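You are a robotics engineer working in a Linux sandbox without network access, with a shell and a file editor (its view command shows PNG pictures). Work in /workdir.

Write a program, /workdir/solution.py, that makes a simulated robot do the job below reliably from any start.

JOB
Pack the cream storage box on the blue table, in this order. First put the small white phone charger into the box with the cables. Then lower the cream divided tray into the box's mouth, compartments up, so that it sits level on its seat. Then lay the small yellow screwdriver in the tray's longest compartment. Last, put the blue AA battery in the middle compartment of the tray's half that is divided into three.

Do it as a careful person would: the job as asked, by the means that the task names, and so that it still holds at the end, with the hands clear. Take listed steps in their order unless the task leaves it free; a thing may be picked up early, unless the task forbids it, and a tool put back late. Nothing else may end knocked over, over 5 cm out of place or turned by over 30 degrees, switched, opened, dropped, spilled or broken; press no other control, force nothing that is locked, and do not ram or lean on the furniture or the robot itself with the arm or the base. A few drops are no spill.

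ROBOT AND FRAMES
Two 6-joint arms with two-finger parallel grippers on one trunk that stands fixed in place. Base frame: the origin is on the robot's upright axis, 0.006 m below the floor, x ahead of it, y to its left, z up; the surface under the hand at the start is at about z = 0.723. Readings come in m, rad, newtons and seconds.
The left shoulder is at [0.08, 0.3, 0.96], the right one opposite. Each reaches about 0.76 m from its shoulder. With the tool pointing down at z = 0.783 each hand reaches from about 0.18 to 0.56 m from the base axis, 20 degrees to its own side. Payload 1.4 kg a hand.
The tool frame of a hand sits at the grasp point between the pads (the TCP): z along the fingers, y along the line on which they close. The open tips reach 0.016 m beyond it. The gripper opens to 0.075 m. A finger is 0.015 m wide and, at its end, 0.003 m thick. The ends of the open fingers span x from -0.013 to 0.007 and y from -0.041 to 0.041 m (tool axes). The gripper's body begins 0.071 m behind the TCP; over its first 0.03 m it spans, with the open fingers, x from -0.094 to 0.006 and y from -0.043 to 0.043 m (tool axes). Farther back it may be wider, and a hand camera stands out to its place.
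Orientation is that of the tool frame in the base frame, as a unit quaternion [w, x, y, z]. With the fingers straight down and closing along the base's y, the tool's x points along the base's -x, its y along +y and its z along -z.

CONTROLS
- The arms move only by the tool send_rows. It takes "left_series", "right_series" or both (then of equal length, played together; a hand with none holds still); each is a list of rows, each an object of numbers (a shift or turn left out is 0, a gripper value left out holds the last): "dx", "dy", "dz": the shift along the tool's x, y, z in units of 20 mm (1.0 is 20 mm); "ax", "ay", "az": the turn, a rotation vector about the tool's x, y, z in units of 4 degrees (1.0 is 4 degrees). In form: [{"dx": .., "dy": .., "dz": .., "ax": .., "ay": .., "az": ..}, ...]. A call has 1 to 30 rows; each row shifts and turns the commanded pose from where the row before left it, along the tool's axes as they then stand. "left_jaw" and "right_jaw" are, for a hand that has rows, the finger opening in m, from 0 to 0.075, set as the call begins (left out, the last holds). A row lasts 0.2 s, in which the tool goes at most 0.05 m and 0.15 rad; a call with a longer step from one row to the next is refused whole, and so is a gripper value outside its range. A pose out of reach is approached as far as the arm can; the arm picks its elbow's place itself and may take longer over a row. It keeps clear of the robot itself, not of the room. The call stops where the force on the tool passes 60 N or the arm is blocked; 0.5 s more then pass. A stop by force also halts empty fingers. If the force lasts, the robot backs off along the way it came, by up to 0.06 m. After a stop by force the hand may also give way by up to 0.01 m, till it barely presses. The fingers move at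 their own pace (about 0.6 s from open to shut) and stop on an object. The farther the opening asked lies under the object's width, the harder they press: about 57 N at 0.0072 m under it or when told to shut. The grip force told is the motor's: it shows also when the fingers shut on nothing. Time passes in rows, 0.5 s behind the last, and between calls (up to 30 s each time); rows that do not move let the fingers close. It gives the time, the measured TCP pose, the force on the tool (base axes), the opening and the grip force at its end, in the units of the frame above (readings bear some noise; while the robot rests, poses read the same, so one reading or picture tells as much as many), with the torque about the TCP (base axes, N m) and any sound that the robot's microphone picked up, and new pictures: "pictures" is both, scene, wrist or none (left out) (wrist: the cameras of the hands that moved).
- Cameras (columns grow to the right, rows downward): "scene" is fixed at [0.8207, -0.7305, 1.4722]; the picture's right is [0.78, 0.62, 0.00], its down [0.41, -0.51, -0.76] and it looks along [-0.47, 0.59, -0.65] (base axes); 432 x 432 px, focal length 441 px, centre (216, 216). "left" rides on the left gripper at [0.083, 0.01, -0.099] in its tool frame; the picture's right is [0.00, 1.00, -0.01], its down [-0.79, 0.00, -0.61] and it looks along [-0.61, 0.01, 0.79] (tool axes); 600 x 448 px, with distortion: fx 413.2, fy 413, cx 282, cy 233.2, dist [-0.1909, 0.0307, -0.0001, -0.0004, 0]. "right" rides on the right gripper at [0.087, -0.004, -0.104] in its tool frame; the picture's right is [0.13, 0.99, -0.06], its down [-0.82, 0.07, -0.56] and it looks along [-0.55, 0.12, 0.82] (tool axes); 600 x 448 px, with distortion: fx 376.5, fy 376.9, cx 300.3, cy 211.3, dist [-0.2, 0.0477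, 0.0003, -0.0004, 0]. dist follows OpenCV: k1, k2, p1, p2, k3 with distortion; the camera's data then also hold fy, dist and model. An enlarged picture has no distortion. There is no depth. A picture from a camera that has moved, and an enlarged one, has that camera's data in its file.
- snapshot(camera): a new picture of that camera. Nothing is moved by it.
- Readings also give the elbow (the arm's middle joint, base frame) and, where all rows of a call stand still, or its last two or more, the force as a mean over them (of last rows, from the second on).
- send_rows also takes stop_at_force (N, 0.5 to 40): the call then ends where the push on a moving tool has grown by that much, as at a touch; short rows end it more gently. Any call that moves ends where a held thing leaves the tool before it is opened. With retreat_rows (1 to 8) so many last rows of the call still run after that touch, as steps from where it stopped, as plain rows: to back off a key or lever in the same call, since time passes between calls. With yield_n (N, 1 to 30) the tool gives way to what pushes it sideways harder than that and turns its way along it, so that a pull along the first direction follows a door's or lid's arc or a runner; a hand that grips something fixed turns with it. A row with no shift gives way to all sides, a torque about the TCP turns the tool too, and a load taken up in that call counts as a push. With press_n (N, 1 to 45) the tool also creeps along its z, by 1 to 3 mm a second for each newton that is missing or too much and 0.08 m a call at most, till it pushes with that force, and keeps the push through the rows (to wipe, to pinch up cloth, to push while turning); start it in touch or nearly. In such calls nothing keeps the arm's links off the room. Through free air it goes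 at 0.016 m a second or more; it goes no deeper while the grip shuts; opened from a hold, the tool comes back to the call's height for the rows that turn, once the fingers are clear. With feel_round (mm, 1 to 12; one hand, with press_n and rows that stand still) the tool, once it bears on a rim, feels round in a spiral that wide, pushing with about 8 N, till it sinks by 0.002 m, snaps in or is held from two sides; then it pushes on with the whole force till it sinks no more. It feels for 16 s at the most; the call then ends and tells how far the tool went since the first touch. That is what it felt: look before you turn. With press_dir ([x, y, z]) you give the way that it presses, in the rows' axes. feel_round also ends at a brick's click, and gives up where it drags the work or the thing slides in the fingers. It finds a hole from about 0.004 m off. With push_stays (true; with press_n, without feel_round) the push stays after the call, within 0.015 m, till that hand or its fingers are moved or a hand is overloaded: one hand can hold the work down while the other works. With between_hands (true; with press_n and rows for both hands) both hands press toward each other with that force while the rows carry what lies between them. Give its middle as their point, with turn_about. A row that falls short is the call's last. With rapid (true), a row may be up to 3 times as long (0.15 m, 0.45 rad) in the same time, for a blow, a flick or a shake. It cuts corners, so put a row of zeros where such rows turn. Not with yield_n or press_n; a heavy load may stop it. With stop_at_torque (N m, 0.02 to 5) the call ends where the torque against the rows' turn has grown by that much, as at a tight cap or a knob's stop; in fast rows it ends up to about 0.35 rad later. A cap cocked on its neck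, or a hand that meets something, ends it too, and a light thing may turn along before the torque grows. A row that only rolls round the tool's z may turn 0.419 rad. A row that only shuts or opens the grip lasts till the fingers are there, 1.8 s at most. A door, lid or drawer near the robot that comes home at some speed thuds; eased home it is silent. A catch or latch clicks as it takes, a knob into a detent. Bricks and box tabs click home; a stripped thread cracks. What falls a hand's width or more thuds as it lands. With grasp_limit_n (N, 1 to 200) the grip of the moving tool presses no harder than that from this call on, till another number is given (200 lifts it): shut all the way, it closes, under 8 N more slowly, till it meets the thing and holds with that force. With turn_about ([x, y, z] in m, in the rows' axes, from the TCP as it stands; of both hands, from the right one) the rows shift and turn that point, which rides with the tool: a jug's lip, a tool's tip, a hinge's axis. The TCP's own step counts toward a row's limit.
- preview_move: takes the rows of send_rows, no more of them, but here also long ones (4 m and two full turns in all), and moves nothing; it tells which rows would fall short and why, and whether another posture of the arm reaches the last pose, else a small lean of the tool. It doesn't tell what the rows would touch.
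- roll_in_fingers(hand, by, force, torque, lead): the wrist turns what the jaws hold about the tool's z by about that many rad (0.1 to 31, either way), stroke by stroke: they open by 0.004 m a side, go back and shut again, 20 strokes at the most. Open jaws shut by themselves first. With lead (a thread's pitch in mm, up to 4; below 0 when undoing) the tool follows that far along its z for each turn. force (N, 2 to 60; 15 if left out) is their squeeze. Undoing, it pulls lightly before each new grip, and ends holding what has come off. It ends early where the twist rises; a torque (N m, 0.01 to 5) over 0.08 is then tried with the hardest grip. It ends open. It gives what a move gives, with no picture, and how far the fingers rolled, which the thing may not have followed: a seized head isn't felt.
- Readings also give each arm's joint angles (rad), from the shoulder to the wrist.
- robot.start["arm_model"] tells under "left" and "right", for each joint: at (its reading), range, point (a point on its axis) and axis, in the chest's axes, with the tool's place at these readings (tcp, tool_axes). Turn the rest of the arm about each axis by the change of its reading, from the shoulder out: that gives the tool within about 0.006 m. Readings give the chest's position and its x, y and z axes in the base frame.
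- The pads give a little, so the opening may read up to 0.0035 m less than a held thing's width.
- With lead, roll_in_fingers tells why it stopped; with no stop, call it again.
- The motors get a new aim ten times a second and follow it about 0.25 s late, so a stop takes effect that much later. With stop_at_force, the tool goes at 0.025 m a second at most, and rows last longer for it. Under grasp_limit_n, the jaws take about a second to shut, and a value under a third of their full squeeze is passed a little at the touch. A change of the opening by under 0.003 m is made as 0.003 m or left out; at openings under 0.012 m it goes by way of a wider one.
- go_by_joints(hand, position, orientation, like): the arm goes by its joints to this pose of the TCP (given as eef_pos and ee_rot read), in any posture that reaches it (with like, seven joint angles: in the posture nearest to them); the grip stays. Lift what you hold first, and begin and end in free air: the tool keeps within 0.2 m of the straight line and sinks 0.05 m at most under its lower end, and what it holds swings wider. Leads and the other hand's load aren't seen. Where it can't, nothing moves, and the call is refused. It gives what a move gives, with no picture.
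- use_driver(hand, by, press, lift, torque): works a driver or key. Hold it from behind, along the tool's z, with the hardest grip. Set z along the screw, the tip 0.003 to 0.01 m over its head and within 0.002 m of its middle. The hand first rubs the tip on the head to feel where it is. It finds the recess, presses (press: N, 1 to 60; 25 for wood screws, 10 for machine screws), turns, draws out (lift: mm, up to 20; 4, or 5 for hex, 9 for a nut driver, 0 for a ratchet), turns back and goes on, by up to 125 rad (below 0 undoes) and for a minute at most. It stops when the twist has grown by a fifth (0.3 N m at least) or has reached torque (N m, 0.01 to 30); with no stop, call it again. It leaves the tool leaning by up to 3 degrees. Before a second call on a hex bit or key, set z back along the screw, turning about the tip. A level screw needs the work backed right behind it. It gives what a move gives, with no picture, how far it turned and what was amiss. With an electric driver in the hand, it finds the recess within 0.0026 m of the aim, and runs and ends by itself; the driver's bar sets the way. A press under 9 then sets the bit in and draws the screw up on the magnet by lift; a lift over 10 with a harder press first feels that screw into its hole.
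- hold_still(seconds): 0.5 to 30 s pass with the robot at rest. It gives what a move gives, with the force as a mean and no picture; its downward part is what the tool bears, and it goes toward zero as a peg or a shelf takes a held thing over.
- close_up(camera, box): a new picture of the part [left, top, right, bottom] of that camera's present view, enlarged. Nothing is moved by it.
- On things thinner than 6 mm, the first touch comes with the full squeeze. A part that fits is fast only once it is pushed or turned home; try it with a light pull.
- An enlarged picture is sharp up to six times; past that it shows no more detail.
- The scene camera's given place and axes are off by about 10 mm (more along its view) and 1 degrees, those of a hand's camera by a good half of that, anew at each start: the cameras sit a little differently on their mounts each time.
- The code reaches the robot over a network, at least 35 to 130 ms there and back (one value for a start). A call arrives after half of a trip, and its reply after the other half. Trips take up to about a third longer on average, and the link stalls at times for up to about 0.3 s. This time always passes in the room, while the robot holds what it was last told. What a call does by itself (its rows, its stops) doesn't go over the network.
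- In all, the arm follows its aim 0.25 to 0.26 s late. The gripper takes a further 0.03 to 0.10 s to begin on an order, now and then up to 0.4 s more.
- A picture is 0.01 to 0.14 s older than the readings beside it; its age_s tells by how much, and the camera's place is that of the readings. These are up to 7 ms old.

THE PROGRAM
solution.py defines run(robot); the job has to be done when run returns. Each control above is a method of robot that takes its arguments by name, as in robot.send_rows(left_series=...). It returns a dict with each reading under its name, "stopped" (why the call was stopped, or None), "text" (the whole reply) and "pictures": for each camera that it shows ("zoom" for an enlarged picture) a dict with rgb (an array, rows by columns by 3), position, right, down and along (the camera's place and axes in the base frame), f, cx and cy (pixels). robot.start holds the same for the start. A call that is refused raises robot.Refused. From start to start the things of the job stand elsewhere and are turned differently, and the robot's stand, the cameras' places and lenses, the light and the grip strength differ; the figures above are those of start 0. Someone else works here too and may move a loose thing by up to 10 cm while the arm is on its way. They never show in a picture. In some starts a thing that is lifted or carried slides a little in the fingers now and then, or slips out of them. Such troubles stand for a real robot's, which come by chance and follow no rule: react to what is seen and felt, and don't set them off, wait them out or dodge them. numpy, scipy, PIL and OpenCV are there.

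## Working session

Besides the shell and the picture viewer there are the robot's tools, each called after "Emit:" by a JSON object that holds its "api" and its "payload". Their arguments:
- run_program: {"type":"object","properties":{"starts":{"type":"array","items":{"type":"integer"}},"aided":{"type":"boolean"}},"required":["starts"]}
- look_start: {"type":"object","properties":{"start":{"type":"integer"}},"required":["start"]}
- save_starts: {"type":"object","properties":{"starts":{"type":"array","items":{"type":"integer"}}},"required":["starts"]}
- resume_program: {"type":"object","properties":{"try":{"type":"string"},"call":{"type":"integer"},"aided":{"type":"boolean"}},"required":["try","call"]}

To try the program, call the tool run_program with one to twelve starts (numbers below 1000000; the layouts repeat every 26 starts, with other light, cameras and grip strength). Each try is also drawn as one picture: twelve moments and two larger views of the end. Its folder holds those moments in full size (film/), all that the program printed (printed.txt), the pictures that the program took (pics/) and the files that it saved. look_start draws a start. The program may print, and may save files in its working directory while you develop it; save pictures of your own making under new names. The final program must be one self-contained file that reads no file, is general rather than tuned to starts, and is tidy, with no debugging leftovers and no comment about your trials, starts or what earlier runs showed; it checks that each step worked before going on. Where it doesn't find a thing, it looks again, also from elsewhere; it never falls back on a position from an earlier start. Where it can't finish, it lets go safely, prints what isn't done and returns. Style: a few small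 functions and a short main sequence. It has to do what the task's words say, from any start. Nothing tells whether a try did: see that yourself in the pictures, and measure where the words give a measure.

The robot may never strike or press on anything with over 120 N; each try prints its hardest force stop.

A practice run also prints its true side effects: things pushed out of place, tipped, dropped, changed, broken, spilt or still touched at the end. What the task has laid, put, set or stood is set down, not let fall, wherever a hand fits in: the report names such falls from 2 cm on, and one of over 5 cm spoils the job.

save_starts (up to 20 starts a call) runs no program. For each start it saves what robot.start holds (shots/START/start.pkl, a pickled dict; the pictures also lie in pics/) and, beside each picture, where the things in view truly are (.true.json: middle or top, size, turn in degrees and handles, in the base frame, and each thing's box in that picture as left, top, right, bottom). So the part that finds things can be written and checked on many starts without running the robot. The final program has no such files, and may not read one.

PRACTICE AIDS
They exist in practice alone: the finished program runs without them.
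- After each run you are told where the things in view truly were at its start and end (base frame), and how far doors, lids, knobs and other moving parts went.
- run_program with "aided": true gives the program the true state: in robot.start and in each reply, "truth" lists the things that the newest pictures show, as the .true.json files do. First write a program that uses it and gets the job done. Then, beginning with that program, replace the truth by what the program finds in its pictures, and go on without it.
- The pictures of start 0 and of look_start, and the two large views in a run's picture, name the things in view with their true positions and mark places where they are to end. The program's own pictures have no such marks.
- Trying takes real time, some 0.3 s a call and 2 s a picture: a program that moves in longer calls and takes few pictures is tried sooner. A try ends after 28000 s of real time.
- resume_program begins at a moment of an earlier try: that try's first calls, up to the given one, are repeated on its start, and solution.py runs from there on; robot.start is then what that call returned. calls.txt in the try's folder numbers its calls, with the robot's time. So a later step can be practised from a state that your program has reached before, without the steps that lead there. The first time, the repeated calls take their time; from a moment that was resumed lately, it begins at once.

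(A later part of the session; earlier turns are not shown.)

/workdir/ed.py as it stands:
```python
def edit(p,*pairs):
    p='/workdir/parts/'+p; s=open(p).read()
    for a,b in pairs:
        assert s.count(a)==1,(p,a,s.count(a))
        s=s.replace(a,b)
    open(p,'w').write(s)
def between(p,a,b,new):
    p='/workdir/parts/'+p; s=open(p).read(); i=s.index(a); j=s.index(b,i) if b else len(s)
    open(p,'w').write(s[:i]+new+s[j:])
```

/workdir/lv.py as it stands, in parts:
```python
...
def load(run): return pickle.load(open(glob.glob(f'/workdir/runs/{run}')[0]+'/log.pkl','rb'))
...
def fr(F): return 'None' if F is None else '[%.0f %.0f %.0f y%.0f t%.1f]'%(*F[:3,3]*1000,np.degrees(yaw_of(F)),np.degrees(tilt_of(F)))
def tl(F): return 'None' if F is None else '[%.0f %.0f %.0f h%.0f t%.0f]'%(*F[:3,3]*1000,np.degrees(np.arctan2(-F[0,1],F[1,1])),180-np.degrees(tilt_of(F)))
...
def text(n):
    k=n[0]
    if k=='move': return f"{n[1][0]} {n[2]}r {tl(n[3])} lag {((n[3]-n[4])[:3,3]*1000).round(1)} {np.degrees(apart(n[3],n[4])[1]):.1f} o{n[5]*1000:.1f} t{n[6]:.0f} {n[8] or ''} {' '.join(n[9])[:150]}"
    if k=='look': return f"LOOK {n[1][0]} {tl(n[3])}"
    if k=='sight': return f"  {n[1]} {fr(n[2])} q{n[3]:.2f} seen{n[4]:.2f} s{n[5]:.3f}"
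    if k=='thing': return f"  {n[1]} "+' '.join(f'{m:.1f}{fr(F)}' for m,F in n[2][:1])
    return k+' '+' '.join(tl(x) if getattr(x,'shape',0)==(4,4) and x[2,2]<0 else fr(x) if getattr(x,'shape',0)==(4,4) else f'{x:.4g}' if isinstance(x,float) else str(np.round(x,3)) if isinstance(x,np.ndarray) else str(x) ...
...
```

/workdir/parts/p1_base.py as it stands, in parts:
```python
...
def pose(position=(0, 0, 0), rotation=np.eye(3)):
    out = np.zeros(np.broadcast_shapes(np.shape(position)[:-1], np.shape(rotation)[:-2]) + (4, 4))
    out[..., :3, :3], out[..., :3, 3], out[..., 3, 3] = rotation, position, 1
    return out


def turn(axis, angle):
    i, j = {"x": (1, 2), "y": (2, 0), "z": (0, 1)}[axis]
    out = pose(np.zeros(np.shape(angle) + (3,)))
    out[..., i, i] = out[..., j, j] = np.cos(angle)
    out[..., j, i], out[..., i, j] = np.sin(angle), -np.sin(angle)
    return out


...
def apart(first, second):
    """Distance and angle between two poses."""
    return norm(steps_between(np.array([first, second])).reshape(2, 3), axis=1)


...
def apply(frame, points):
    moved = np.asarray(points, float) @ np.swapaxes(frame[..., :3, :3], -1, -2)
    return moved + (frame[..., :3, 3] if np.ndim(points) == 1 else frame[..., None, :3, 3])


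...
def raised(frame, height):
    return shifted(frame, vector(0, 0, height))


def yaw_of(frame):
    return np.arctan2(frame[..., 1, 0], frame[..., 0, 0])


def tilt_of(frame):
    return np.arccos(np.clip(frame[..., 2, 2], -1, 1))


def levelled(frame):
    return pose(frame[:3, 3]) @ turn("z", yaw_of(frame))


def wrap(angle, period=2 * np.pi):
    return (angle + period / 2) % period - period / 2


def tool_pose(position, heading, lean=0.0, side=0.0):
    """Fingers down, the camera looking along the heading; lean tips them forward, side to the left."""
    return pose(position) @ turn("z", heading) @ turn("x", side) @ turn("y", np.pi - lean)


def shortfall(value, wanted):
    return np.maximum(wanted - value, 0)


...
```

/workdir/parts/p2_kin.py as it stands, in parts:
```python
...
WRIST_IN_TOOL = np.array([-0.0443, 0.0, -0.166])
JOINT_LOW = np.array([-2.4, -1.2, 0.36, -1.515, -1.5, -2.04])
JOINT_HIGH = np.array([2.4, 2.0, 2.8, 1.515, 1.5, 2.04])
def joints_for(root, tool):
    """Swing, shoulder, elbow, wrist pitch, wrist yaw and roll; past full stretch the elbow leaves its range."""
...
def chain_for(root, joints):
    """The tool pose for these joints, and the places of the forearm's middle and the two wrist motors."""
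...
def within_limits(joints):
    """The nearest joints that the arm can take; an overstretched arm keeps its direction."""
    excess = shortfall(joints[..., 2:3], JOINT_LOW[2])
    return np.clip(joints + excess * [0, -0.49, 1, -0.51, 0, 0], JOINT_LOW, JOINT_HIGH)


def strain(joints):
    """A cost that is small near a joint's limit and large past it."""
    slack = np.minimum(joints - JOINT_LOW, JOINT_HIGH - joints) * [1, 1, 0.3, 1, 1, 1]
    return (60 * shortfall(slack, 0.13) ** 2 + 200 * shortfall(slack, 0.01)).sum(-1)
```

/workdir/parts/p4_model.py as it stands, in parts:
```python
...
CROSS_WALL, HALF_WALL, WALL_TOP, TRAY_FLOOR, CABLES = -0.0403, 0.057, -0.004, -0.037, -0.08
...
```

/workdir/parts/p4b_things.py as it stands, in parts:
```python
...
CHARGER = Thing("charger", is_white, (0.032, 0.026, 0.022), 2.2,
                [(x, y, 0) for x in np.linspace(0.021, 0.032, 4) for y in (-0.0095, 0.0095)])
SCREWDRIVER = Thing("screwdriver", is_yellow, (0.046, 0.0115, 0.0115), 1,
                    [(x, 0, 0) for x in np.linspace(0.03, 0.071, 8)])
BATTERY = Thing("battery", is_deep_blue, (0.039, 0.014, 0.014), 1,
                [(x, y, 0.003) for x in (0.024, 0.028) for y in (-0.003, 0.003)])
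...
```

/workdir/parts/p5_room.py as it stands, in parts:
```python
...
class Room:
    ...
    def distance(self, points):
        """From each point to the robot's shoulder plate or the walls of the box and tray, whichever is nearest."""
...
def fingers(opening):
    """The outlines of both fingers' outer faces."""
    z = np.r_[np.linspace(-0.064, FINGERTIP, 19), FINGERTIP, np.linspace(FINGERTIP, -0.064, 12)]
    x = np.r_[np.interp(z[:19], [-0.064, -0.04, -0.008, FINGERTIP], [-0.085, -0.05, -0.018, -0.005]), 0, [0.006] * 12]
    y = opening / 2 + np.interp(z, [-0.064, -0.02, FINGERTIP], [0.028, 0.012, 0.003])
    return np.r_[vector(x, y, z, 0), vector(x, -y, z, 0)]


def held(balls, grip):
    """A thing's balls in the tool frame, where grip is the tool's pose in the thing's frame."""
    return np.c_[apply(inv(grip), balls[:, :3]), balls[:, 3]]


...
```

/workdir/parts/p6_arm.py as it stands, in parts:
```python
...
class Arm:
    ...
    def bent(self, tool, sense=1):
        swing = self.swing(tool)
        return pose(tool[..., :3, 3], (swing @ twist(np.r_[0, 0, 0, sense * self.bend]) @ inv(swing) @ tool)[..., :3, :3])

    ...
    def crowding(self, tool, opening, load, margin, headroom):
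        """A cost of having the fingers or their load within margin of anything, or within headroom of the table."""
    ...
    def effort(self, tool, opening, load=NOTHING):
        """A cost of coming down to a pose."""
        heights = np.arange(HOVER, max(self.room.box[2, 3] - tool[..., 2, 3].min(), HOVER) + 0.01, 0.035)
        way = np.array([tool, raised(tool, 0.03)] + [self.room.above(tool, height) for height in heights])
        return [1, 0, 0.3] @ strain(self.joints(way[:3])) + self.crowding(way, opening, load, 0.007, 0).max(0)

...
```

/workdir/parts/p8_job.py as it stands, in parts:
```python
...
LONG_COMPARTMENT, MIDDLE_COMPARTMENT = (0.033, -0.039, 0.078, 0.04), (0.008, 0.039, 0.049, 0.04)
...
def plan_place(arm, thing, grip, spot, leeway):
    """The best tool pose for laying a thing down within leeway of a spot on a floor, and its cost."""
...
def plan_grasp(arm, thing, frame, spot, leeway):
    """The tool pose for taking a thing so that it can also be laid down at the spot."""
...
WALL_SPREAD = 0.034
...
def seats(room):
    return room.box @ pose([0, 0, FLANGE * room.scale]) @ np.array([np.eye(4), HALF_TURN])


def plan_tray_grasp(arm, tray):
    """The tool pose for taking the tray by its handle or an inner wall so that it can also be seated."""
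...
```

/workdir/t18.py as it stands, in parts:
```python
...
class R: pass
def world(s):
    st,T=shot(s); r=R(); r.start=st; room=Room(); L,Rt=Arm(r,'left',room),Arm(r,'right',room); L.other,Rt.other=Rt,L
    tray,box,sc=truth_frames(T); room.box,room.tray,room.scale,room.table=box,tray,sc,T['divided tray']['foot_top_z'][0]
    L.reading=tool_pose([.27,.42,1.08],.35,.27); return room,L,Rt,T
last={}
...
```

```bash
cd /workdir; python sm.py '022_start85' '022_start73' '022_start89' | cut -c1-1300; python - <<'EOF'
from lv import *
N=load('022_start85')
for i,n in enumerate(N):
    if n[0]=='setback':
        for j in range(max(i-8,0),i+5): print(j,text(N[j])[:130], joints_for(np.array([.06,-.3,.96]),N[j][4]).round(2) if N[j][0]=='move' and N[j][1]=='right' else '')
EOF
```

```text
022_start85 s1.044/1.047/true1.048 c1.3 s0.7 b1.3 50Gct13c16 c0.2 z+2 c1.7 (1,0) probe6 probe-15 c-0.7 128Gt[-42 -49 -17 h90 t45]c9 <144tray q0.83/0.14> L101:11/2 L64:7/1 L54:3/0 L46:1/0 L19:2/0 SEAT-0..2 s0.0 204Gst12c7 s-0.2 z+0 s0.6 (-2,3) down3 s-1.4 b0.6 266Gbt27c35 b1.3 z-0 b3.9 (-4,-2) <296tray q0.70/0.44> down28 down16 down28 b-0.1 **327 the right arm did not get there: stopped in row 27 (right hand): the arm was blocked; the commanded pose is now the measured one** **329 the right arm did not get there: out of reach** | lag 30@321 F18@321 | ch -13 tray dz0 [25, -29, -31] [20, 59, -30]
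022_start73 s0.958/0.960/true0.964 s1.2 b1.5 c1.1 49Gct13c5 c0.7 z+4 c1.2 (3,4) **72 it slipped out of the fingers** c3.1 c3.2 c5.4 c3.1 c2.7 104Gct12c0 c2.1 c2.8 122Gct15c1 c2.3 132Gct4c17 c2.9 c1.6 c2.9 c2.0 150Gct15c3 **152 it does not stay in one place** c1.8 159Gct4c10 c2.8 166Gct30c17 c1.9 c1.9 z-2 (2,0) probe-36 c-0.3 232Gt[10 0 -13 h180 t20]c1 **258 it slipped out of the fingers** SEAT-121..-120 271Gt[3 0 -13 h180 t20]c1 <301tray q0.79/0.69> L95:11/2 L80:3/0 L55:2/0 L45:1/0 L19:1/0 SEAT0..1 s0.2 346Gst12c1 s0.4 z-1 s1.0 (2,-1) down1 s-1.8 b0.7 403Gbt0c0 b1.1 b1.1 z+1 b2.8 (0,2) down0 b-0.6 | lag 21@361 F15@308 | ch -22 tray dz-0 [30, -47, -31] [11, 41, -30]
022_start89 s0.959/0.958/true0.960 s1.1 b1.1 c1.2 44Gct15c2 c1.2 54Gct21c19 c0.8 z+2 c2.5 (-3,1) probe-23 c-0.7 116Gt[-39 -24 -13 h90 t45]c5 <133tray q0.73/0.60> **134 the tray has moved** 141Gt[-39 -24 -13 h90 t45]c5 <160tray q0.85/0.23> L97:10/1 L73:6/0 L60:1/0 L54:5/1 L53:4/1 L45:1/0 L22:2/0 SEAT-14..-3 225Gt[-39 -24 -13 h90 t45]c6 <243tray q0.72/0.69> **244 the tray has moved** 251Gt[-39 -24 -13 h90 t45]c6 <267tray q0.66/0.68> L87:12/6 L72:3/1 L64:4/1 L49:3/0 L50:4/0 L48:3/0 L22:3/1 SEAT0..2 s0.0 332Gst38c3 s0.1 z+0 (-1,0) down1 s-2.0 b0.5 389Gbt25c2 b1.9 z-0 b4.5 (-3,-2) down1 b-0.9 | lag 21@102 F14@221 | ch -18 tray dz-0 [39, -43, -30] [-1, 38, -30]
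319 r 4r [667 100 966 h99 t62] lag [ 7.6  0.3 24.1] 3.6 o24.7 t341   [ 0.6   1.22  0.46  0.45  0.21 -1.32]
320 r 6r [653 90 1009 h100 t61] lag [  1.8   0.4 -10.6] 0.9 o25.1 t343   [ 0.59  1.1   0.44  0.53  0.22 -1.33]
321 r 6r [574 -4 1065 h118 t41] lag [  3.9   1.1 -30.1] 5.0 o74.9 t345   [ 0.65  0.73  0.66  0.97 -0.17 -1.46]
322 r 1r [574 -4 1065 h118 t41] lag [  4.   1. -30.] 5.0 o74.9 t346   [ 0.65  0.73  0.66  0.97 -0.17 -1.46]
323 LOOK r [574 -4 1065 h118 t41] 
324   battery -0.1[702 121 924 y100 t0.0] 
325 l 1r [272 421 1079 h20 t16] lag [ 1.7  1.3 -0.9] 0.5 o74.5 t348   
326 r 27r [514 -511 1106 h-19 t39] lag [0. 0. 0.] 0.0 o74.9 t354 stopped in row 27 (right hand): the arm was blocked; the commanded po [-0.43  0.69  0.44  1.33  0.   -0.12]
327 setback the right arm did not get there: stopped in row 27 (right hand): the arm was blocked; the commanded pose is now the measur 
328 r 9r [507 -510 1107 h-19 t37] lag [ 5.7 -1.5 -1.3] 0.4 o74.9 t355  stops so far: 1 [-0.43  0.66  0.48  1.36  0.01 -0.12]
329 setback the right arm did not get there: out of reach 
330 r 9r [272 -420 1083 h-20 t15] lag [ 1.7 -0.2  3.2] 0.4 o74.9 t358  stops so far: 1 [-0.52 -0.11  1.51  1.48  0.05 -0.16]Traceback (most recent call last):
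  File "<stdin>", line 5, in <module>
IndexError: list index out of range
```

View /workdir/runs/022_start85/film.png

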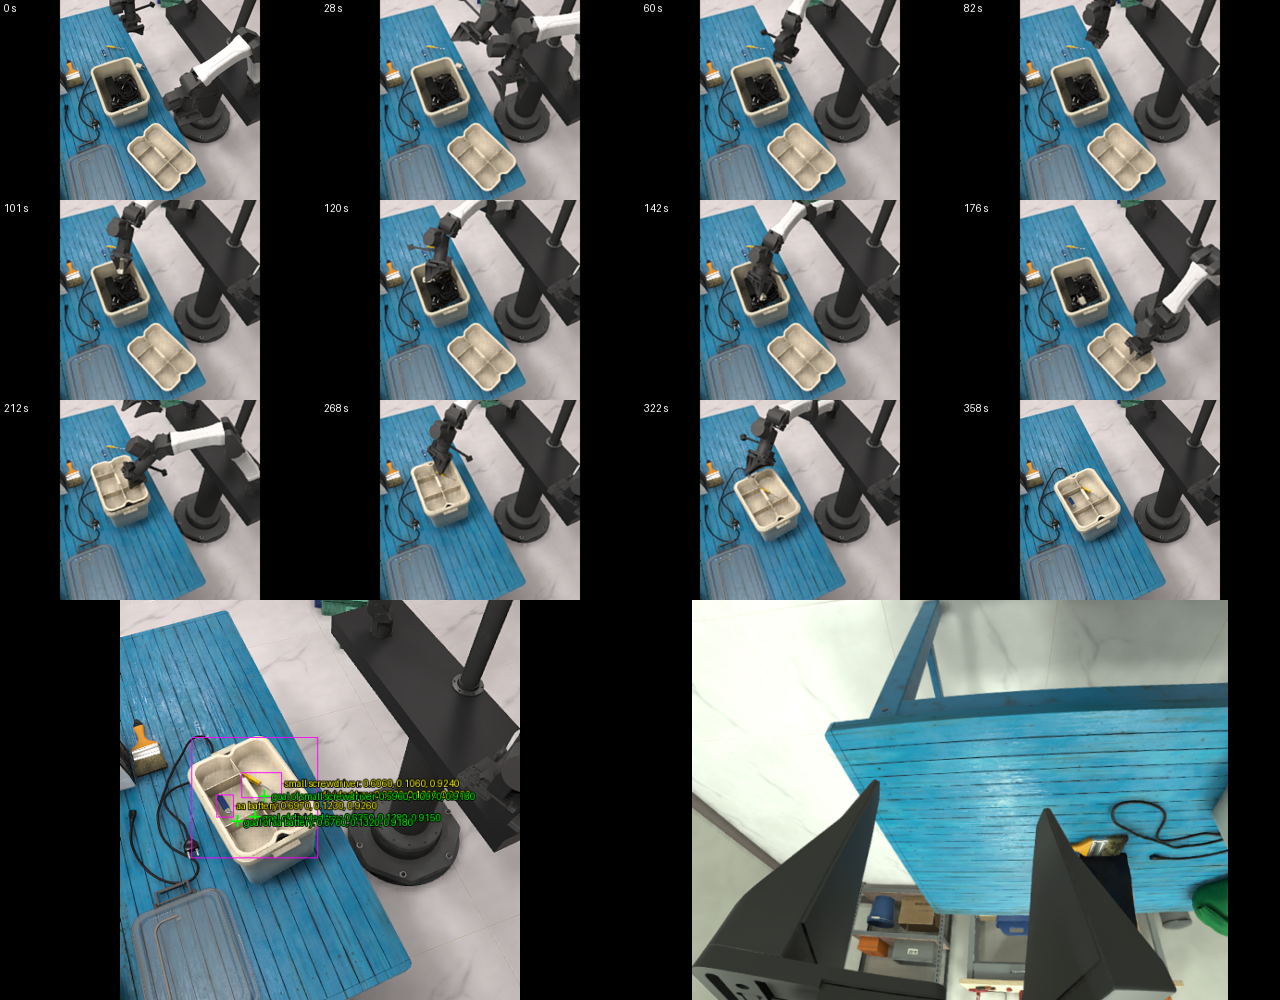

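```bash
cd /workdir && cat > t19.py <<'EOF'
from t18 import *
N=load('022_start85'); room,L,R,T=world(85%26)
for j in range(284,319): print(j,text(N[j])[:130], joints_for(np.array([.06,-.3,.96]),N[j][4]).round(2) if N[j][0]=='move' and N[j][1]=='right' else '', np.round(N[j][7]) if N[j][0]=='move' else '')
print([text(n) for n in N if n[0]=='level'][2])
EOF
python t19.py
```

```text
284 touch 0.7845 0.785  
285 r 1r [624 -302 805 h76 t27] lag [ 2.7 -0.7 10.5] 0.7 o39.9 t311   [-0.04  1.11  0.87  0.89  0.39 -1.36] [ 4. -1.  4.]
286 LOOK r [624 -302 805 h76 t27]  
287   battery 3.9[625 -295 791 y94 t0.0]  
288 between -0.003629 -0.002121  
289 r 1r [624 -302 803 h76 t27] lag [ 2.8 -0.2 10.6] 0.6 o19.0 t313   [-0.04  1.12  0.87  0.89  0.39 -1.36] [1. 1. 3.]
290 r 4r [626 -302 803 h76 t28] lag [ 5.2 -0.5 10.4] 1.2 o14.4 t314   [-0.04  1.12  0.87  0.89  0.39 -1.36] [ 4. -2.  3.]
291 r 6r [626 -302 858 h76 t27] lag [ 0.2  0.2 -5.2] 0.5 o14.1 t316   [-0.05  1.09  0.65  1.12  0.39 -1.36] [ 8. -1.  0.]
292 place battery [ 0.012 -0.005  0.006  3.296  0.01  -0.705] 19.38  
293 r 21r [661 19 1009 h99 t53] lag [  1.3  -3.7 -14.9] 2.0 o14.1 t322   [ 0.53  1.04  0.46  0.69  0.11 -1.33] [-2. -2. -6.]
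294 r 1r [661 19 1009 h99 t53] lag [  1.1  -3.7 -15.2] 2.1 o14.1 t322   [ 0.53  1.04  0.46  0.69  0.11 -1.33] [-0. -2. -3.]
295 LOOK r [661 19 1009 h99 t53]  
296   tray [636 134 955 y-84 t0.7] q0.70 seen0.44 s1.044  
297 place battery [ 0.017 -0.006  0.01   3.317 -0.08  -0.755] 36.65  
298 r 3r [648 81 1025 h100 t60] lag [ 1.2 -3.5  4.8] 0.6 o14.1 t325   [ 0.59  1.08  0.44  0.57  0.23 -1.32] [-2. -2. -2.]
299 r 1r [648 81 1024 h100 t60] lag [ 1.1 -2.9  3.5] 0.4 o14.1 t326   [ 0.59  1.08  0.44  0.57  0.23 -1.32] [-0. -1. -1.]
300 LOOK r [648 81 1024 h100 t60]  
301   tray [637 134 955 y-84 t0.5] q0.92 seen0.63 s1.044  
302 r 1r [648 81 1024 h100 t60] lag [ 1.2 -3.1  3.5] 0.6 o14.1 t327   [ 0.59  1.08  0.44  0.58  0.23 -1.33] [-2. -1. -0.]
303 r 5r [660 94 991 h99 t62] lag [ 2.6 -1.4 12.3] 1.3 o14.1 t329   [ 0.59  1.17  0.44  0.49  0.24 -1.33] [3. 1. 3.]
304 r 1r [658 92 974 h101 t59] lag [ 1.3 -1.6  3.8] 0.3 o14.1 t330   [ 0.59  1.18  0.44  0.5   0.23 -1.33] [7. 5. 6.]
305 r 1r [664 96 954 h101 t60] lag [ 2.6 -0.2 -8. ] 0.2 o14.1 t331   [ 0.59  1.2   0.44  0.47  0.23 -1.33] [-1. -2. -3.]
306 r 1r [669 99 977 h98 t63] lag [ 4.2  1.5 20.7] 2.9 o14.1 t332   [ 0.59  1.22  0.44  0.44  0.23 -1.32] [3. 1. 4.]
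307 r 1r [664 99 961 h100 t61] lag [1.9 2.3 0.9] 0.9 o14.1 t332   [ 0.59  1.2   0.46  0.45  0.23 -1.33] [14.  8.  8.]
308 down 0.02792  
309 r 1r [664 98 962 h100 t61] lag [2.5 2.6 4. ] 1.4 o14.1 t333   [ 0.59  1.21  0.44  0.47  0.22 -1.33] [-0. -0.  1.]
310 r 1r [664 98 962 h100 t61] lag [ 2.   2.1 12. ] 1.7 o14.1 t334   [ 0.59  1.22  0.44  0.46  0.22 -1.32] [-0. -0. -0.]
311 r 1r [667 100 961 h99 t62] lag [ 4.1  3.2 19.8] 2.8 o14.1 t335   [ 0.59  1.24  0.44  0.45  0.22 -1.32] [-1. -1.  0.]
312 r 2r [664 97 949 h101 t59] lag [ 1.6  1.  -8.4] 0.6 o14.1 t336   [ 0.59  1.21  0.44  0.47  0.22 -1.33] [-2. -2. -3.]
313 down 0.01574  
314 r 1r [668 101 968 h99 t63] lag [ 3.4 -0.1 13.7] 1.9 o14.1 t337   [ 0.59  1.23  0.44  0.43  0.22 -1.32] [5. 2. 5.]
315 r 2r [664 99 947 h101 t60] lag [ 5.4 -0.8  3.2] 1.1 o14.1 t338   [ 0.6   1.23  0.44  0.47  0.21 -1.32] [-2. -1. -2.]
316 r 2r [668 102 960 h99 t62] lag [ 6.  -1.7 24.2] 2.8 o14.1 t339   [ 0.6   1.25  0.44  0.43  0.22 -1.32] [ 1. -0.  4.]
317 r 1r [666 100 961 h100 t61] lag [ 7.1  1.  19.1] 3.1 o14.1 t340   [ 0.6   1.22  0.46  0.45  0.21 -1.32] [2. 0. 2.]
318 down 0.02794  
level [-0.877 -0.542  0.   ] [-0.924  0.482 -0.877] [-3.325  1.02  11.448]
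```

```bash
cd /workdir && cat > t19.py <<'EOF'
from t18 import *
N=load('022_start85'); room,L,R,T=world(85%26)
def last_(kind,i,name=None): return [n for n in N[:i] if n[0]==kind and (name is None or n[1]==name)][-1]
sv=last_('survey',293); room.scale=sv[3]; room.tray=levelled(last_('sight',293,'tray')[2]); room.box=raised(room.tray,-.004); room.table=.7845
print(fr(room.box))
R.bend=np.radians([n for n in N if n[0]=='level'][2][1])
m=last_('move',293,'right'); R.reading,R.command,R.opening=R.bent(m[3],-1),R.bent(m[4],-1),m[5]
R.grip=tool_pose([0,0,0],0,.44)@pose([0,0,-.009]); R.load=held(BATTERY.balls,R.grip)
self=R; target=N[293][4]
joints = np.linspace(self.joints(self.aim), within_limits(self.joints(target)), 16)
across = self.bent(chain_for(self.root, joints)[0])
levels = np.arange(0.65, 1.25, 0.015)
routes = raised(across, shortfall(across[:, 2, 3], levels[:, None]))
c=self.crowding(routes, self.opening, self.load, 0.03, 0.05); st=strain(self.joints(routes))
print(np.c_[levels,c.max(1),c.argmax(1),st.max(1),(c+.02*st).max(1)+30*levels][12:34])
k=((c+.02*st).max(1)+30*levels).argmin(); print(levels[k]); 
print(np.c_[routes[k][:,:3,3],c[k],self.joints(routes[k])[:,2]])
EOF
python t19.py
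```

```text
[640 62 953 y-91 t0.0]
[[   0.83   2840.5656   10.        3.0552 2865.479 ]
 [   0.845  2840.5656   10.        3.0552 2865.929 ]
 [   0.86   2840.5656   10.        3.0552 2866.379 ]
 [   0.875  2840.5656   10.        3.0552 2866.829 ]
 [   0.89   2840.5656   10.        5.5754 2867.279 ]
 [   0.905  2840.5656   10.       15.8702 2867.729 ]
 [   0.92   2840.5656   10.       25.195  2868.179 ]
 [   0.935  2840.5656   10.       47.6288 2868.629 ]
 [   0.95   2840.5656   10.       71.9457 2869.079 ]
 [   0.965  2206.3939   10.       98.2455 2235.4216]
 [   0.98    770.1972   11.      126.6346  799.831 ]
 [   0.995   116.5367   11.      157.2258  146.747 ]
 [   1.01      0.5358   11.      190.1396   34.1028]
 [   1.025     0.        0.      225.5054   35.2601]
 [   1.04      0.        0.      263.4625   36.4693]
 [   1.055     0.        0.      304.1639   37.7333]
 [   1.07      0.        0.      347.7797   39.0556]
 [   1.085     0.        0.      394.5051   40.4401]
 [   1.1       0.        0.      444.5737   41.8915]
 [   1.115     0.        0.      498.2838   43.4157]
 [   1.13      0.        0.      556.0541   45.0211]
 [   1.145     0.        0.      618.8065   46.7261]]
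1.0100000000000002
[[ 0.626  -0.3023  1.01    0.     -0.5715]
 [ 0.6356 -0.2839  1.01    0.     -0.5408]
 [ 0.6443 -0.2647  1.01    0.     -0.5044]
 [ 0.6522 -0.2448  1.01    0.     -0.4627]
 [ 0.6592 -0.2243  1.01    0.     -0.4157]
 [ 0.6651 -0.2033  1.01    0.     -0.3639]
 [ 0.67   -0.1817  1.01    0.     -0.3075]
 [ 0.6738 -0.1597  1.01    0.     -0.2468]
 [ 0.6764 -0.1373  1.01    0.     -0.1823]
 [ 0.6779 -0.1146  1.01    0.     -0.1143]
 [ 0.678  -0.0917  1.01    0.0126 -0.0431]
 [ 0.677  -0.0686  1.01    0.5358  0.0306]
 [ 0.6746 -0.0456  1.01    0.      0.1067]
 [ 0.6709 -0.0225  1.01    0.      0.1845]
 [ 0.6659  0.0004  1.0108  0.      0.3757]
 [ 0.6595  0.0231  1.0243  0.      0.3594]]
```

```bash
cd /workdir && cat > t20.py <<'EOF'
"""tracking error against commanded joints"""
from t18 import *
room,L,R,T=world(0); A={'left':L,'right':R}; rows=[]
print(L.robot.start['arm_model']['right']['range'])
for r in sorted(glob.glob('runs/01[3-8]*')+glob.glob('runs/02[1-9]*')):
    N=load(r[5:]); who=None
    for a in A.values(): a.bend=np.zeros(3)
    for i,n in enumerate(N):
        if n[0]=='look': who=n[1]
        if n[0]=='level': A[who].bend=np.radians(n[1])
        if n[0]=='setback' and ('reach' in n[1] and 'arm' in n[1] or 'stopped' in n[1]): break
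        if n[0]=='move' and i+1<len(N) and N[i+1][0]=='look':
            a=A[n[1]]; rows.append(np.r_[a.joints(n[4]),a.joints(n[3]),(n[3]-n[4])[2,3]*1000,np.degrees(apart(n[3],n[4])[1])])
D=np.array(rows); print(len(D))
for j,edges in ((2,[0,.37,.4,.45,.5,.55,.6,.7,.8,1,1.5,3]),(3,[-2,0,1,1.3,1.4,1.45,1.5,1.6])):
  for lo,hi in zip(edges,edges[1:]):
    d=D[(D[:,j]>=lo)&(D[:,j]<hi)]
    if len(d): print(j,lo,hi,len(d),'z',np.percentile(d[:,12],[0,5,50,95,100]).round(0),'rot',np.percentile(d[:,13],[50,95,100]).round(1),'real-cmd',np.percentile(d[:,6+j]-d[:,j],[0,50,100]).round(2))
EOF
python t20.py
```

```text
[[-2.58309, 3.01942], [-1.53589, 2.05949], [0.0, 0.0], [0.03491, 3.05433], [-1.53589, 1.53589], [0.03491, 3.10669], [-2.05949, 2.05949]]
2220
2 0 0.37 55 z [-15.  -9.  -1.   5.   6.] rot [0.8 1.6 2.4] real-cmd [-0.11  0.01  0.1 ]
2 0.4 0.45 9 z [-9. -6.  0.  4.  4.] rot [0.6 1.  1.1] real-cmd [-0.01  0.01  0.07]
2 0.45 0.5 8 z [-10.  -9.  -2.   4.   4.] rot [0.7 1.2 1.3] real-cmd [-0.01  0.04  0.07]
2 0.5 0.55 16 z [-10.  -3.   3.   7.   7.] rot [0.7 1.2 1.6] real-cmd [-0.04  0.01  0.04]
2 0.55 0.6 14 z [-30. -17.  -3.   7.   7.] rot [1.  3.9 5. ] real-cmd [-0.2   0.03  0.08]
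2 0.6 0.7 30 z [-11. -10.  -0.   9.  10.] rot [0.6 1.1 1.3] real-cmd [-0.03  0.    0.04]
2 0.7 0.8 62 z [-11.  -9.  -4.  13.  21.] rot [0.8 1.5 1.8] real-cmd [-0.03 -0.    0.02]
2 0.8 1 222 z [-10.  -8.   1.   9.  20.] rot [0.7 1.1 2.5] real-cmd [-0.03  0.    0.05]
2 1 1.5 1155 z [-12.  -7.  -0.   7.  20.] rot [0.7 1.2 1.7] real-cmd [-0.04  0.    0.04]
2 1.5 3 649 z [-8. -4.  1.  8. 19.] rot [0.6 1.2 3.7] real-cmd [-0.03 -0.    0.04]
3 -2 0 15 z [ 1.  2.  4. 18. 19.] rot [0.5 2.2 2.3] real-cmd [-0.    0.01  0.03]
3 0 1 421 z [-15.  -4.   4.  12.  21.] rot [0.7 1.2 3.7] real-cmd [-0.04  0.01  0.07]
3 1 1.3 504 z [-30.  -6.   2.   7.  13.] rot [0.7 1.2 5. ] real-cmd [-0.04  0.    0.14]
3 1.3 1.4 948 z [-10.  -7.  -1.   4.   8.] rot [0.7 1.2 1.6] real-cmd [-0.03  0.    0.05]
3 1.4 1.45 237 z [-9. -6. -2.  2.  4.] rot [0.7 1.2 1.4] real-cmd [-0.05  0.    0.04]
3 1.45 1.5 28 z [-10.  -9.  -1.   4.   6.] rot [0.7 1.2 1.4] real-cmd [-0.04 -0.01  0.06]
3 1.5 1.6 67 z [-10. -10.  -2.   4.   5.] rot [0.7 1.4 3.3] real-cmd [-0.06 -0.01  0.05]
```

```bash
cd /workdir && awk '$2>314 && $2<348' runs/022_start85/calls.txt | tr '\n' ';'; cat > solution.py <<'EOF'
def run(robot):
    print(robot.start["right_joint angles"], robot.start["right_eef_pos"])
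    r = robot.hold_still(seconds=2); print(r["right_joint angles"], r["right_eef_pos"])
    for k in range(3):
        r = robot.send_rows(right_series=[{"dz": -0.15}]); print(r["right_joint angles"], r["right_eef_pos"])
EOF
ls runs/022_start85/film
```

```text
172 314.5 s send_rows;173 316.3 s send_rows;174 321.6 s send_rows;175 322.4 s send_rows;176 324.8 s send_rows;177 325.6 s send_rows;178 327.4 s send_rows;179 329.0 s send_rows;180 329.9 s send_rows;181 330.7 s send_rows;182 331.6 s send_rows;183 332.4 s send_rows;184 333.4 s send_rows;185 334.2 s send_rows;186 335.0 s send_rows;187 336.0 s send_rows;188 336.8 s send_rows;189 337.8 s send_rows;190 338.8 s send_rows;191 339.6 s send_rows;192 341.3 s send_rows;193 343.1 s send_rows;194 345.0 s send_rows;195 345.8 s send_rows;196 347.5 s send_rows;00_0s.png
01_28s.png
02_60s.png
03_82s.png
04_101s.png
05_120s.png
06_142s.png
07_176s.png
08_212s.png
09_268s.png
10_322s.png
11_358s.png
```

Emit:
{"api": "resume_program", "payload": {"try": "022_start85", "call": 175, "aided": true}}

```text
start 85: the program ran to its end; ended at 328 s after 4 calls; force stops 0; side effects: storage box was pushed out of place; battery is still touched; picture: runs/023_start85/film.png
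truly, at the start (base frame, m): phone charger middle [0.477, -0.112, 0.797], turned -50.0 degrees; divided tray middle [0.59, 0.389, 0.806], turned -72.0 degrees; tray seat in the storage box's mouth top [0.638, 0.06, 0.915], turned -2.0 degrees; small screwdriver middle [0.551, -0.313, 0.791], turned 144.0 degrees; long tray compartment top [0.561, 0.343, 0.788], turned -72.0 degrees; aa battery middle [0.625, -0.297, 0.793], turned -89.0 degrees; middle tray compartment top [0.632, 0.394, 0.788], turned -72.0 degrees; hot air blower middle [0.642, 0.142, 0.853], turned 3.0 degrees; blower cord middle [0.657, 0.147, 0.867]; coiled cable jack middle [0.573, 0.047, 0.872], turned 15.0 degrees; coiled cable USB plug middle [0.565, -0.034, 0.862], turned -167.0 degrees; modem middle [0.627, 0.097, 0.805], turned 88.0 degrees; coiled black cable middle [0.611, 0.047, 0.871]; grey cable middle [0.592, -0.03, 0.853]; black audio cable middle [0.601, -0.034, 0.861]; storage box middle [0.638, 0.06, 0.869], turned -2.0 degrees
truly, at the end (base frame, m): divided tray middle [0.635, 0.137, 0.936], turned -84.0 degrees; tray seat in the storage box's mouth top [0.635, 0.138, 0.915], turned 7.0 degrees; small screwdriver middle [0.61, 0.108, 0.924], turned 121.0 degrees; long tray compartment top [0.597, 0.098, 0.918], turned -84.0 degrees; aa battery middle [0.661, 0.023, 1.001], turned -83.0 degrees; middle tray compartment top [0.678, 0.133, 0.918], turned -84.0 degrees; storage box middle [0.635, 0.138, 0.869], turned 7.0 degrees; hot air blower middle [0.626, 0.219, 0.851], turned 7.0 degrees; power cord middle [0.804, -0.006, 0.79]; power cord plug middle [0.8, 0.111, 0.793], turned -2.0 degrees; power cord connector middle [0.908, -0.025, 0.791], turned 162.0 degrees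; right lid latch middle [0.868, 0.206, 0.802], turned to 96.3 degrees (shut 0.0, open 100.0); wide paint brush middle [0.825, -0.236, 0.793], turned -91.0 degrees; foil-lined tote bag middle [1.003, -0.191, 0.878]
truly, parts that move: lid carry handle turns from 0 (shut) to 180 (open) degrees: -0 at the start, -0 to -0 on the way, -0 at the end; right lid latch turns from 0 (shut) to 100 (open) degrees: 96.3 at the start, 96.3 to 96.3 on the way, 96.3 at the end
[0.52, 1.183, 0.0, 0.19, 0.853, 1.445, -1.319] [0.6608, 0.0192, 1.0095]
[0.52, 1.183, 0.0, 0.19, 0.853, 1.445, -1.319] [0.6608, 0.0192, 1.0095]
[0.52, 1.173, 0.0, 0.204, 0.848, 1.445, -1.319] [0.6603, 0.019, 1.0112]
[0.52, 1.199, 0.0, 0.117, 0.906, 1.445, -1.319] [0.6569, 0.017, 1.0196]
[0.52, 1.211, 0.0, 0.108, 0.93, 1.445, -1.319] [0.6543, 0.0156, 1.0091]
```

View /workdir/runs/022_start85/film/10_322s.png

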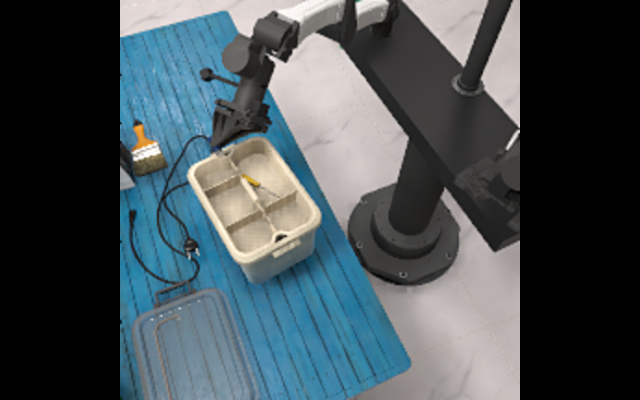

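```bash
cd /workdir; cat > t21.py <<'EOF'
"""offline plan costs: t21.py layouts..."""
from t18 import *
def thing_frame(T,name,th,flip):
    t=T[name]; F=pose(t['centre'])@turn('z',np.radians(t['yaw']+flip))@pose([-th.middle,0,0]); F[2,3]=t['foot_top_z'][0]+th.height/2; return F
def d(arm,t): return 't%.0f r%.0f e%.2f/%.2f'%(180-np.degrees(tilt_of(t)),np.degrees(np.arcsin(t[2,1])),arm.joints(t)[2],arm.joints(raised(t,.06))[2])
def clear(arm,t,o): return (arm.room.distance(apply(t,fingers(o)[:,:3]))).min()*1000
for s in map(int,sys.argv[1:]):
    room,L,R,T=world(s); sc=room.scale; print(s)
    def small(name,th,flip,spot,lee):
        F=thing_frame(T,name,th,flip)
        try: t=plan_grasp(R,th,F,spot,lee)
        except Setback: print('  ',name,'NONE'); return
        c=last['grasp'][2]; g=inv(F)@t; g=turn("z", -wrap(yaw_of(g @ turn("z", np.pi / 2)) + np.pi / 2, np.pi)) @ g
        p,pc=plan_place(R,th,g,spot,min(lee,.03))
        print('  ',th.name,'c%.0f pick'%c,d(R,t),'place c%.0f'%pc,d(R,p),'rise%.0f'%(last['place'][1][2]*1000),'clear%.0f'%clear(R,p,th.width+.01))
    small('phone charger',CHARGER,180,room.box@pose([0,0,CABLES*sc]),.04)
    R.reading=tool_pose([.27,-.42,1.08],-.35,.27)
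    t=plan_tray_grasp(L,room.tray); g=inv(room.tray)@t; seat=seats(room)[L.effort(seats(room)@g,WALL_SPREAD).argmin()]
    print('   tray c%.0f'%last['grasp'][2],tl(g),d(L,t),'seat',d(L,seat@g))
    room.tray=seat
    for name,th,flip,c in (('small screwdriver',SCREWDRIVER,0,LONG_COMPARTMENT),('aa battery',BATTERY,180,MIDDLE_COMPARTMENT)):
        small(name,th,flip,seat@pose([c[0]*sc,c[1]*sc,TRAY_FLOOR*sc]),.02)
EOF
python t21.py 7 12 11 5; sed -i 's/JOINT_LOW = np.array(\[-2.4, -1.2, 0.36,/JOINT_LOW = np.array([-2.4, -1.2, 0.58,/' parts/p2_kin.py; python t21.py 7 12 11 5
```

```text
7
   charger c12 pick t13 r-4 e1.62/1.53 place c15 t44 r41 e0.54/0.09 rise10 clear20
   tray c7 [-42 -35 -17 h90 t45] t45 r0 e1.92/1.85 seat t45 r0 e1.14/0.86
   screwdriver c6 pick t12 r0 e0.86/0.65 place c6 t40 r38 e0.91/0.47 rise8 clear5
   battery c30 pick t27 r-11 e0.72/0.39 place c19 t56 r-53 e0.82/0.43 rise9 clear1
12
   charger c5 pick t38 r0 e1.67/1.58 place c3 t34 r-11 e0.95/0.63 rise0 clear31
   tray c11 [-42 -42 -16 h90 t45] t45 r0 e1.17/1.05 seat t45 r0 e1.07/0.75
   screwdriver c14 pick t41 r-17 e0.74/0.54 place c0 t41 r-18 e1.46/1.23 rise0 clear8
   battery c9 pick t39 r7 e0.91/0.75 place c3 t37 r22 e0.94/0.49 rise5 clear6
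11
   charger c2 pick t15 r9 e0.74/0.63 place c0 t15 r10 e0.96/0.76 rise0 clear19
   tray c5 [-39 -24 -14 h90 t45] t45 r0 e1.05/1.00 seat t45 r0 e1.17/1.00
   screwdriver c3 pick t38 r3 e1.14/1.11 place c0 t35 r-1 e1.21/1.01 rise1 clear10
   battery c2 pick t25 r-4 e1.44/1.39 place c1 t27 r7 e0.87/0.53 rise2 clear10
5
   charger c0 pick t4 r-4 e0.89/0.68 place c1 t11 r11 e0.97/0.63 rise0 clear30
   tray c5 [61 29 -17 h-90 t30] t30 r0 e1.41/1.28 seat t30 r0 e1.16/0.84
   screwdriver c6 pick t17 r-12 e0.81/0.55 place c2 t32 r-26 e0.95/0.48 rise3 clear6
   battery c2 pick t7 r7 e0.94/0.75 place c1 t16 r16 e1.12/0.78 rise1 clear7
7
   charger c17 pick t12 r0 e0.99/0.85 place c21 t46 r46 e0.62/0.14 rise10 clear22
   tray c8 [-42 -42 -17 h90 t45] t45 r0 e1.96/1.89 seat t45 r0 e1.19/0.93
   screwdriver c8 pick t12 r3 e0.94/0.76 place c7 t40 r39 e0.97/0.61 rise9 clear5
   battery c38 pick t27 r-11 e0.85/0.64 place c22 t55 r-52 e0.86/0.53 rise6 clear1
12
   charger c5 pick t38 r0 e1.67/1.58 place c4 t36 r-11 e1.01/0.74 rise0 clear31
   tray c14 [-42 -42 -16 h90 t45] t45 r0 e1.17/1.05 seat t45 r0 e1.07/0.75
   screwdriver c16 pick t41 r-17 e0.74/0.54 place c0 t41 r-19 e1.29/1.03 rise0 clear12
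   battery c11 pick t39 r7 e0.91/0.75 place c5 t38 r21 e1.02/0.66 rise7 clear5
11
   charger c2 pick t15 r9 e0.74/0.63 place c0 t18 r14 e1.07/0.90 rise0 clear29
   tray c6 [-39 -24 -14 h90 t45] t45 r0 e1.05/1.00 seat t45 r0 e1.17/1.00
   screwdriver c3 pick t38 r3 e1.14/1.11 place c1 t34 r-0 e1.20/1.00 rise0 clear10
   battery c2 pick t25 r-4 e1.44/1.39 place c1 t30 r16 e1.01/0.77 rise3 clear7
5
   charger c1 pick t4 r-4 e0.89/0.68 place c1 t14 r14 e1.07/0.80 rise1 clear27
   tray c6 [61 29 -17 h-90 t35] t35 r0 e1.42/1.30 seat t35 r0 e1.32/1.06
   screwdriver c6 pick t17 r12 e0.88/0.67 place c3 t29 r29 e1.01/0.63 rise4 clear6
   battery c2 pick t7 r7 e0.94/0.75 place c1 t16 r15 e1.13/0.78 rise1 clear7
```

```bash
cd /workdir && cat > /tmp/e.py <<'EOF'
import sys; sys.path.insert(0,'/workdir')
from ed import *
edit('p2_kin.py',('[1, 1, 0.3, 1, 1, 1]','[1, 1, 0.5, 1, 1, 1]'),
('JOINT_LOW = np.array([-2.4, -1.2, 0.58, -1.515, -1.5, -2.04])','JOINT_LOW = np.array([-2.4, -1.2, 0.58, -1.515, -1.5, -2.04])  # the elbow stays well short of straight'))
edit('p6_arm.py',('''        return [1, 0, 0.3] @ strain(self.joints(way[:3])) + self.crowding(way, opening, load, 0.007, 0).max(0)''',
'''        weights = [1, 0.02, 0.01] if len(load) else [1, 0.1, 0.1]
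        return weights @ strain(self.joints(way[:3])) + self.crowding(way, opening, load, 0.007, 0).max(0)'''))
EOF
python /tmp/e.py; python t21.py 7 12 11 5 2
```

```text
7
   charger c8 pick t13 r-4 e1.62/1.53 place c13 t45 r41 e0.60/0.14 rise10 clear21
   tray c8 [-42 -42 -17 h90 t45] t45 r0 e1.96/1.89 seat t45 r0 e1.19/0.93
   screwdriver c5 pick t12 r3 e0.94/0.76 place c5 t36 r34 e0.76/0.12 rise5 clear5
   battery c27 pick t27 r-11 e0.85/0.64 place c19 t55 r-52 e0.73/0.18 rise8 clear1
12
   charger c5 pick t38 r0 e1.67/1.58 place c4 t36 r-12 e1.02/0.75 rise3 clear31
   tray c18 [-42 -42 -16 h90 t45] t45 r0 e1.17/1.05 seat t45 r0 e1.07/0.75
   screwdriver c15 pick t41 r-17 e0.74/0.54 place c0 t41 r-17 e1.12/0.80 rise0 clear10
   battery c9 pick t39 r7 e0.91/0.75 place c3 t35 r20 e0.88/0.22 rise2 clear6
11
   charger c2 pick t15 r9 e0.74/0.63 place c0 t15 r9 e0.93/0.71 rise0 clear20
   tray c5 [-39 -24 -14 h90 t45] t45 r0 e1.05/1.00 seat t45 r0 e1.17/1.00
   screwdriver c3 pick t38 r3 e1.14/1.11 place c1 t36 r8 e0.99/0.73 rise1 clear9
   battery c1 pick t25 r-4 e1.44/1.39 place c1 t28 r-2 e0.85/0.49 rise3 clear9
5
   charger c0 pick t4 r-4 e0.89/0.68 place c0 t10 r10 e0.96/0.60 rise1 clear30
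   tray c6 [61 29 -17 h-90 t35] t35 r0 e1.42/1.30 seat t35 r0 e1.32/1.06
   screwdriver c5 pick t17 r12 e0.88/0.67 place c2 t26 r26 e0.85/0.17 rise1 clear6
   battery c1 pick t7 r7 e0.94/0.75 place c1 t14 r14 e1.01/0.57 rise1 clear6
2
   charger c1 pick t12 r0 e1.68/1.58 place c1 t20 r16 e0.92/0.57 rise1 clear35
   tray c5 [59 27 -16 h-90 t30] t30 r0 e1.54/1.44 seat t30 r0 e1.27/1.00
   screwdriver c8 pick t38 r0 e1.21/1.12 place c6 t42 r-27 e0.72/0.10 rise7 clear5
   battery c1 pick t12 r0 e0.99/0.84 place c0 t19 r15 e1.00/0.60 rise0 clear7
```

```bash
cd /workdir && cat > /tmp/e.py <<'EOF'
import sys; sys.path.insert(0,'/workdir')
from ed import *
edit('p6_arm.py',('''        weights = [1, 0.02, 0.01] if len(load) else [1, 0.1, 0.1]
        return weights @''','''        return [1, 0, 0.1] @'''))
EOF
python /tmp/e.py; python t21.py 7 12; python lv.py 022_start89 126:270 | cut -c1-140; python lv.py 022_start89 pics 126:135 157:161 205:226 240:245
```

```text
7
   charger c13 pick t13 r-4 e1.62/1.53 place c17 t45 r41 e0.61/0.14 rise10 clear22
   tray c8 [-42 -42 -17 h90 t45] t45 r0 e1.96/1.89 seat t45 r0 e1.19/0.93
   screwdriver c7 pick t12 r0 e0.86/0.65 place c8 t41 r39 e0.97/0.60 rise10 clear4
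   battery c32 pick t27 r-11 e0.85/0.64 place c21 t57 r-54 e0.87/0.56 rise10 clear2
12
   charger c5 pick t38 r0 e1.67/1.58 place c4 t35 r-15 e1.05/0.78 rise1 clear30
   tray c18 [-42 -42 -16 h90 t45] t45 r0 e1.17/1.05 seat t45 r0 e1.07/0.75
   screwdriver c15 pick t41 r-17 e0.74/0.54 place c0 t40 r-17 e1.28/1.01 rise0 clear13
   battery c10 pick t39 r7 e0.91/0.75 place c3 t38 r25 e0.99/0.61 rise5 clear6

132 LOOK l [547 312 744 h-84 t45]  tray [509 265 758 y24 t0.9] q0.73 seen0.60 s0.959
134 setback the tray has moved
139 LOOK l [490 267 953 h-93 t24]  tray [512 291 757 y-175 t0.4] q0.99 seen0.92 s0.959
141 grasp tray [-39 -24 -13 h90 t45] 5.465
144 LOOK l [550 318 808 h-85 t44]  tray [512 286 758 y-174 t0.9] q0.91 seen0.80 s0.959
159 LOOK l [545 313 741 h-84 t45]  tray [381 322 762 y64 t2.8] q0.85 seen0.23 s0.959
164 LOOK r [473 -239 1116 h118 t38]
166 LOOK r [473 -239 1116 h118 t38]  box [543 -75 876 y97 t3.1] q0.92 seen0.72 s0.959
172 LOOK r [473 -239 1116 h118 t38]  tray [540 -83 975 y-82 t1.0] q0.93 seen0.59 s0.959
174 lined 0.1 [8 -4 97 y1 t1.0] 0.009772
177 LOOK r [473 -239 1116 h118 t38]  tray [540 -81 952 y-83 t0.3] q0.96 seen0.59 s0.959
179 lined 0.075 [6 -4 73 y-0 t0.3] 0.006006
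182 LOOK r [473 -239 1116 h118 t38]  tray [543 -73 938 y-82 t0.3] q0.95 seen0.59 s0.959
184 lined 0.058 [-1 1 60 y0 t0.3] 0.001415
187 LOOK r [473 -239 1116 h118 t38]  tray [545 -74 933 y-82 t0.7] q0.97 seen0.59 s0.959
189 lined 0.046 [-1 2 54 y0 t0.7] 0.004986
192 LOOK r [473 -239 1116 h118 t38]  tray [544 -74 932 y-82 t0.5] q0.96 seen0.59 s0.959
194 lined 0.046 [-1 1 53 y0 t0.5] 0.004312
197 LOOK r [473 -239 1116 h118 t38]  tray [543 -74 923 y-83 t0.2] q0.95 seen0.59 s0.959
199 lined 0.046 [-1 0 45 y-0 t0.2] 0.001116
202 LOOK r [473 -239 1116 h118 t38]  tray [545 -75 900 y-83 t0.1] q0.98 seen0.57 s0.959
204 lined 0.018 [0 2 22 y-0 t0.1] 0.002486
217 LOOK r [473 -239 1116 h118 t38]  tray [546 -72 870 y-83 t3.2] q0.93 seen0.89 s0.959
219 seated [2 -3 -8 y180 t3.2] -0.01356 -0.002609
223 LOOK l [492 -14 1060 h80 t36]  tray [545 -73 872 y-84 t2.6] q0.99 seen0.91 s0.959
225 grasp tray [-39 -24 -13 h90 t45] 5.564
228 LOOK l [517 -37 924 h6 t45]  tray [546 -66 872 y-83 t0.3] q0.92 seen0.80 s0.959
242 LOOK l [518 -32 860 h7 t45]  tray [575 -62 872 y-82 t0.4] q0.72 seen0.69 s0.959
244 setback the tray has moved
249 LOOK l [488 -26 1054 h82 t32]  tray [547 -70 873 y-83 t2.2] q0.98 seen0.89 s0.959
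251 grasp tray [-39 -24 -13 h90 t45] 5.564
254 LOOK l [519 -35 926 h7 t45]  tray [548 -66 872 y-83 t0.2] q0.96 seen0.78 s0.959
266 LOOK l [518 -30 859 h7 t45]  tray [569 -62 872 y-83 t0.6] q0.66 seen0.68 s0.959
```

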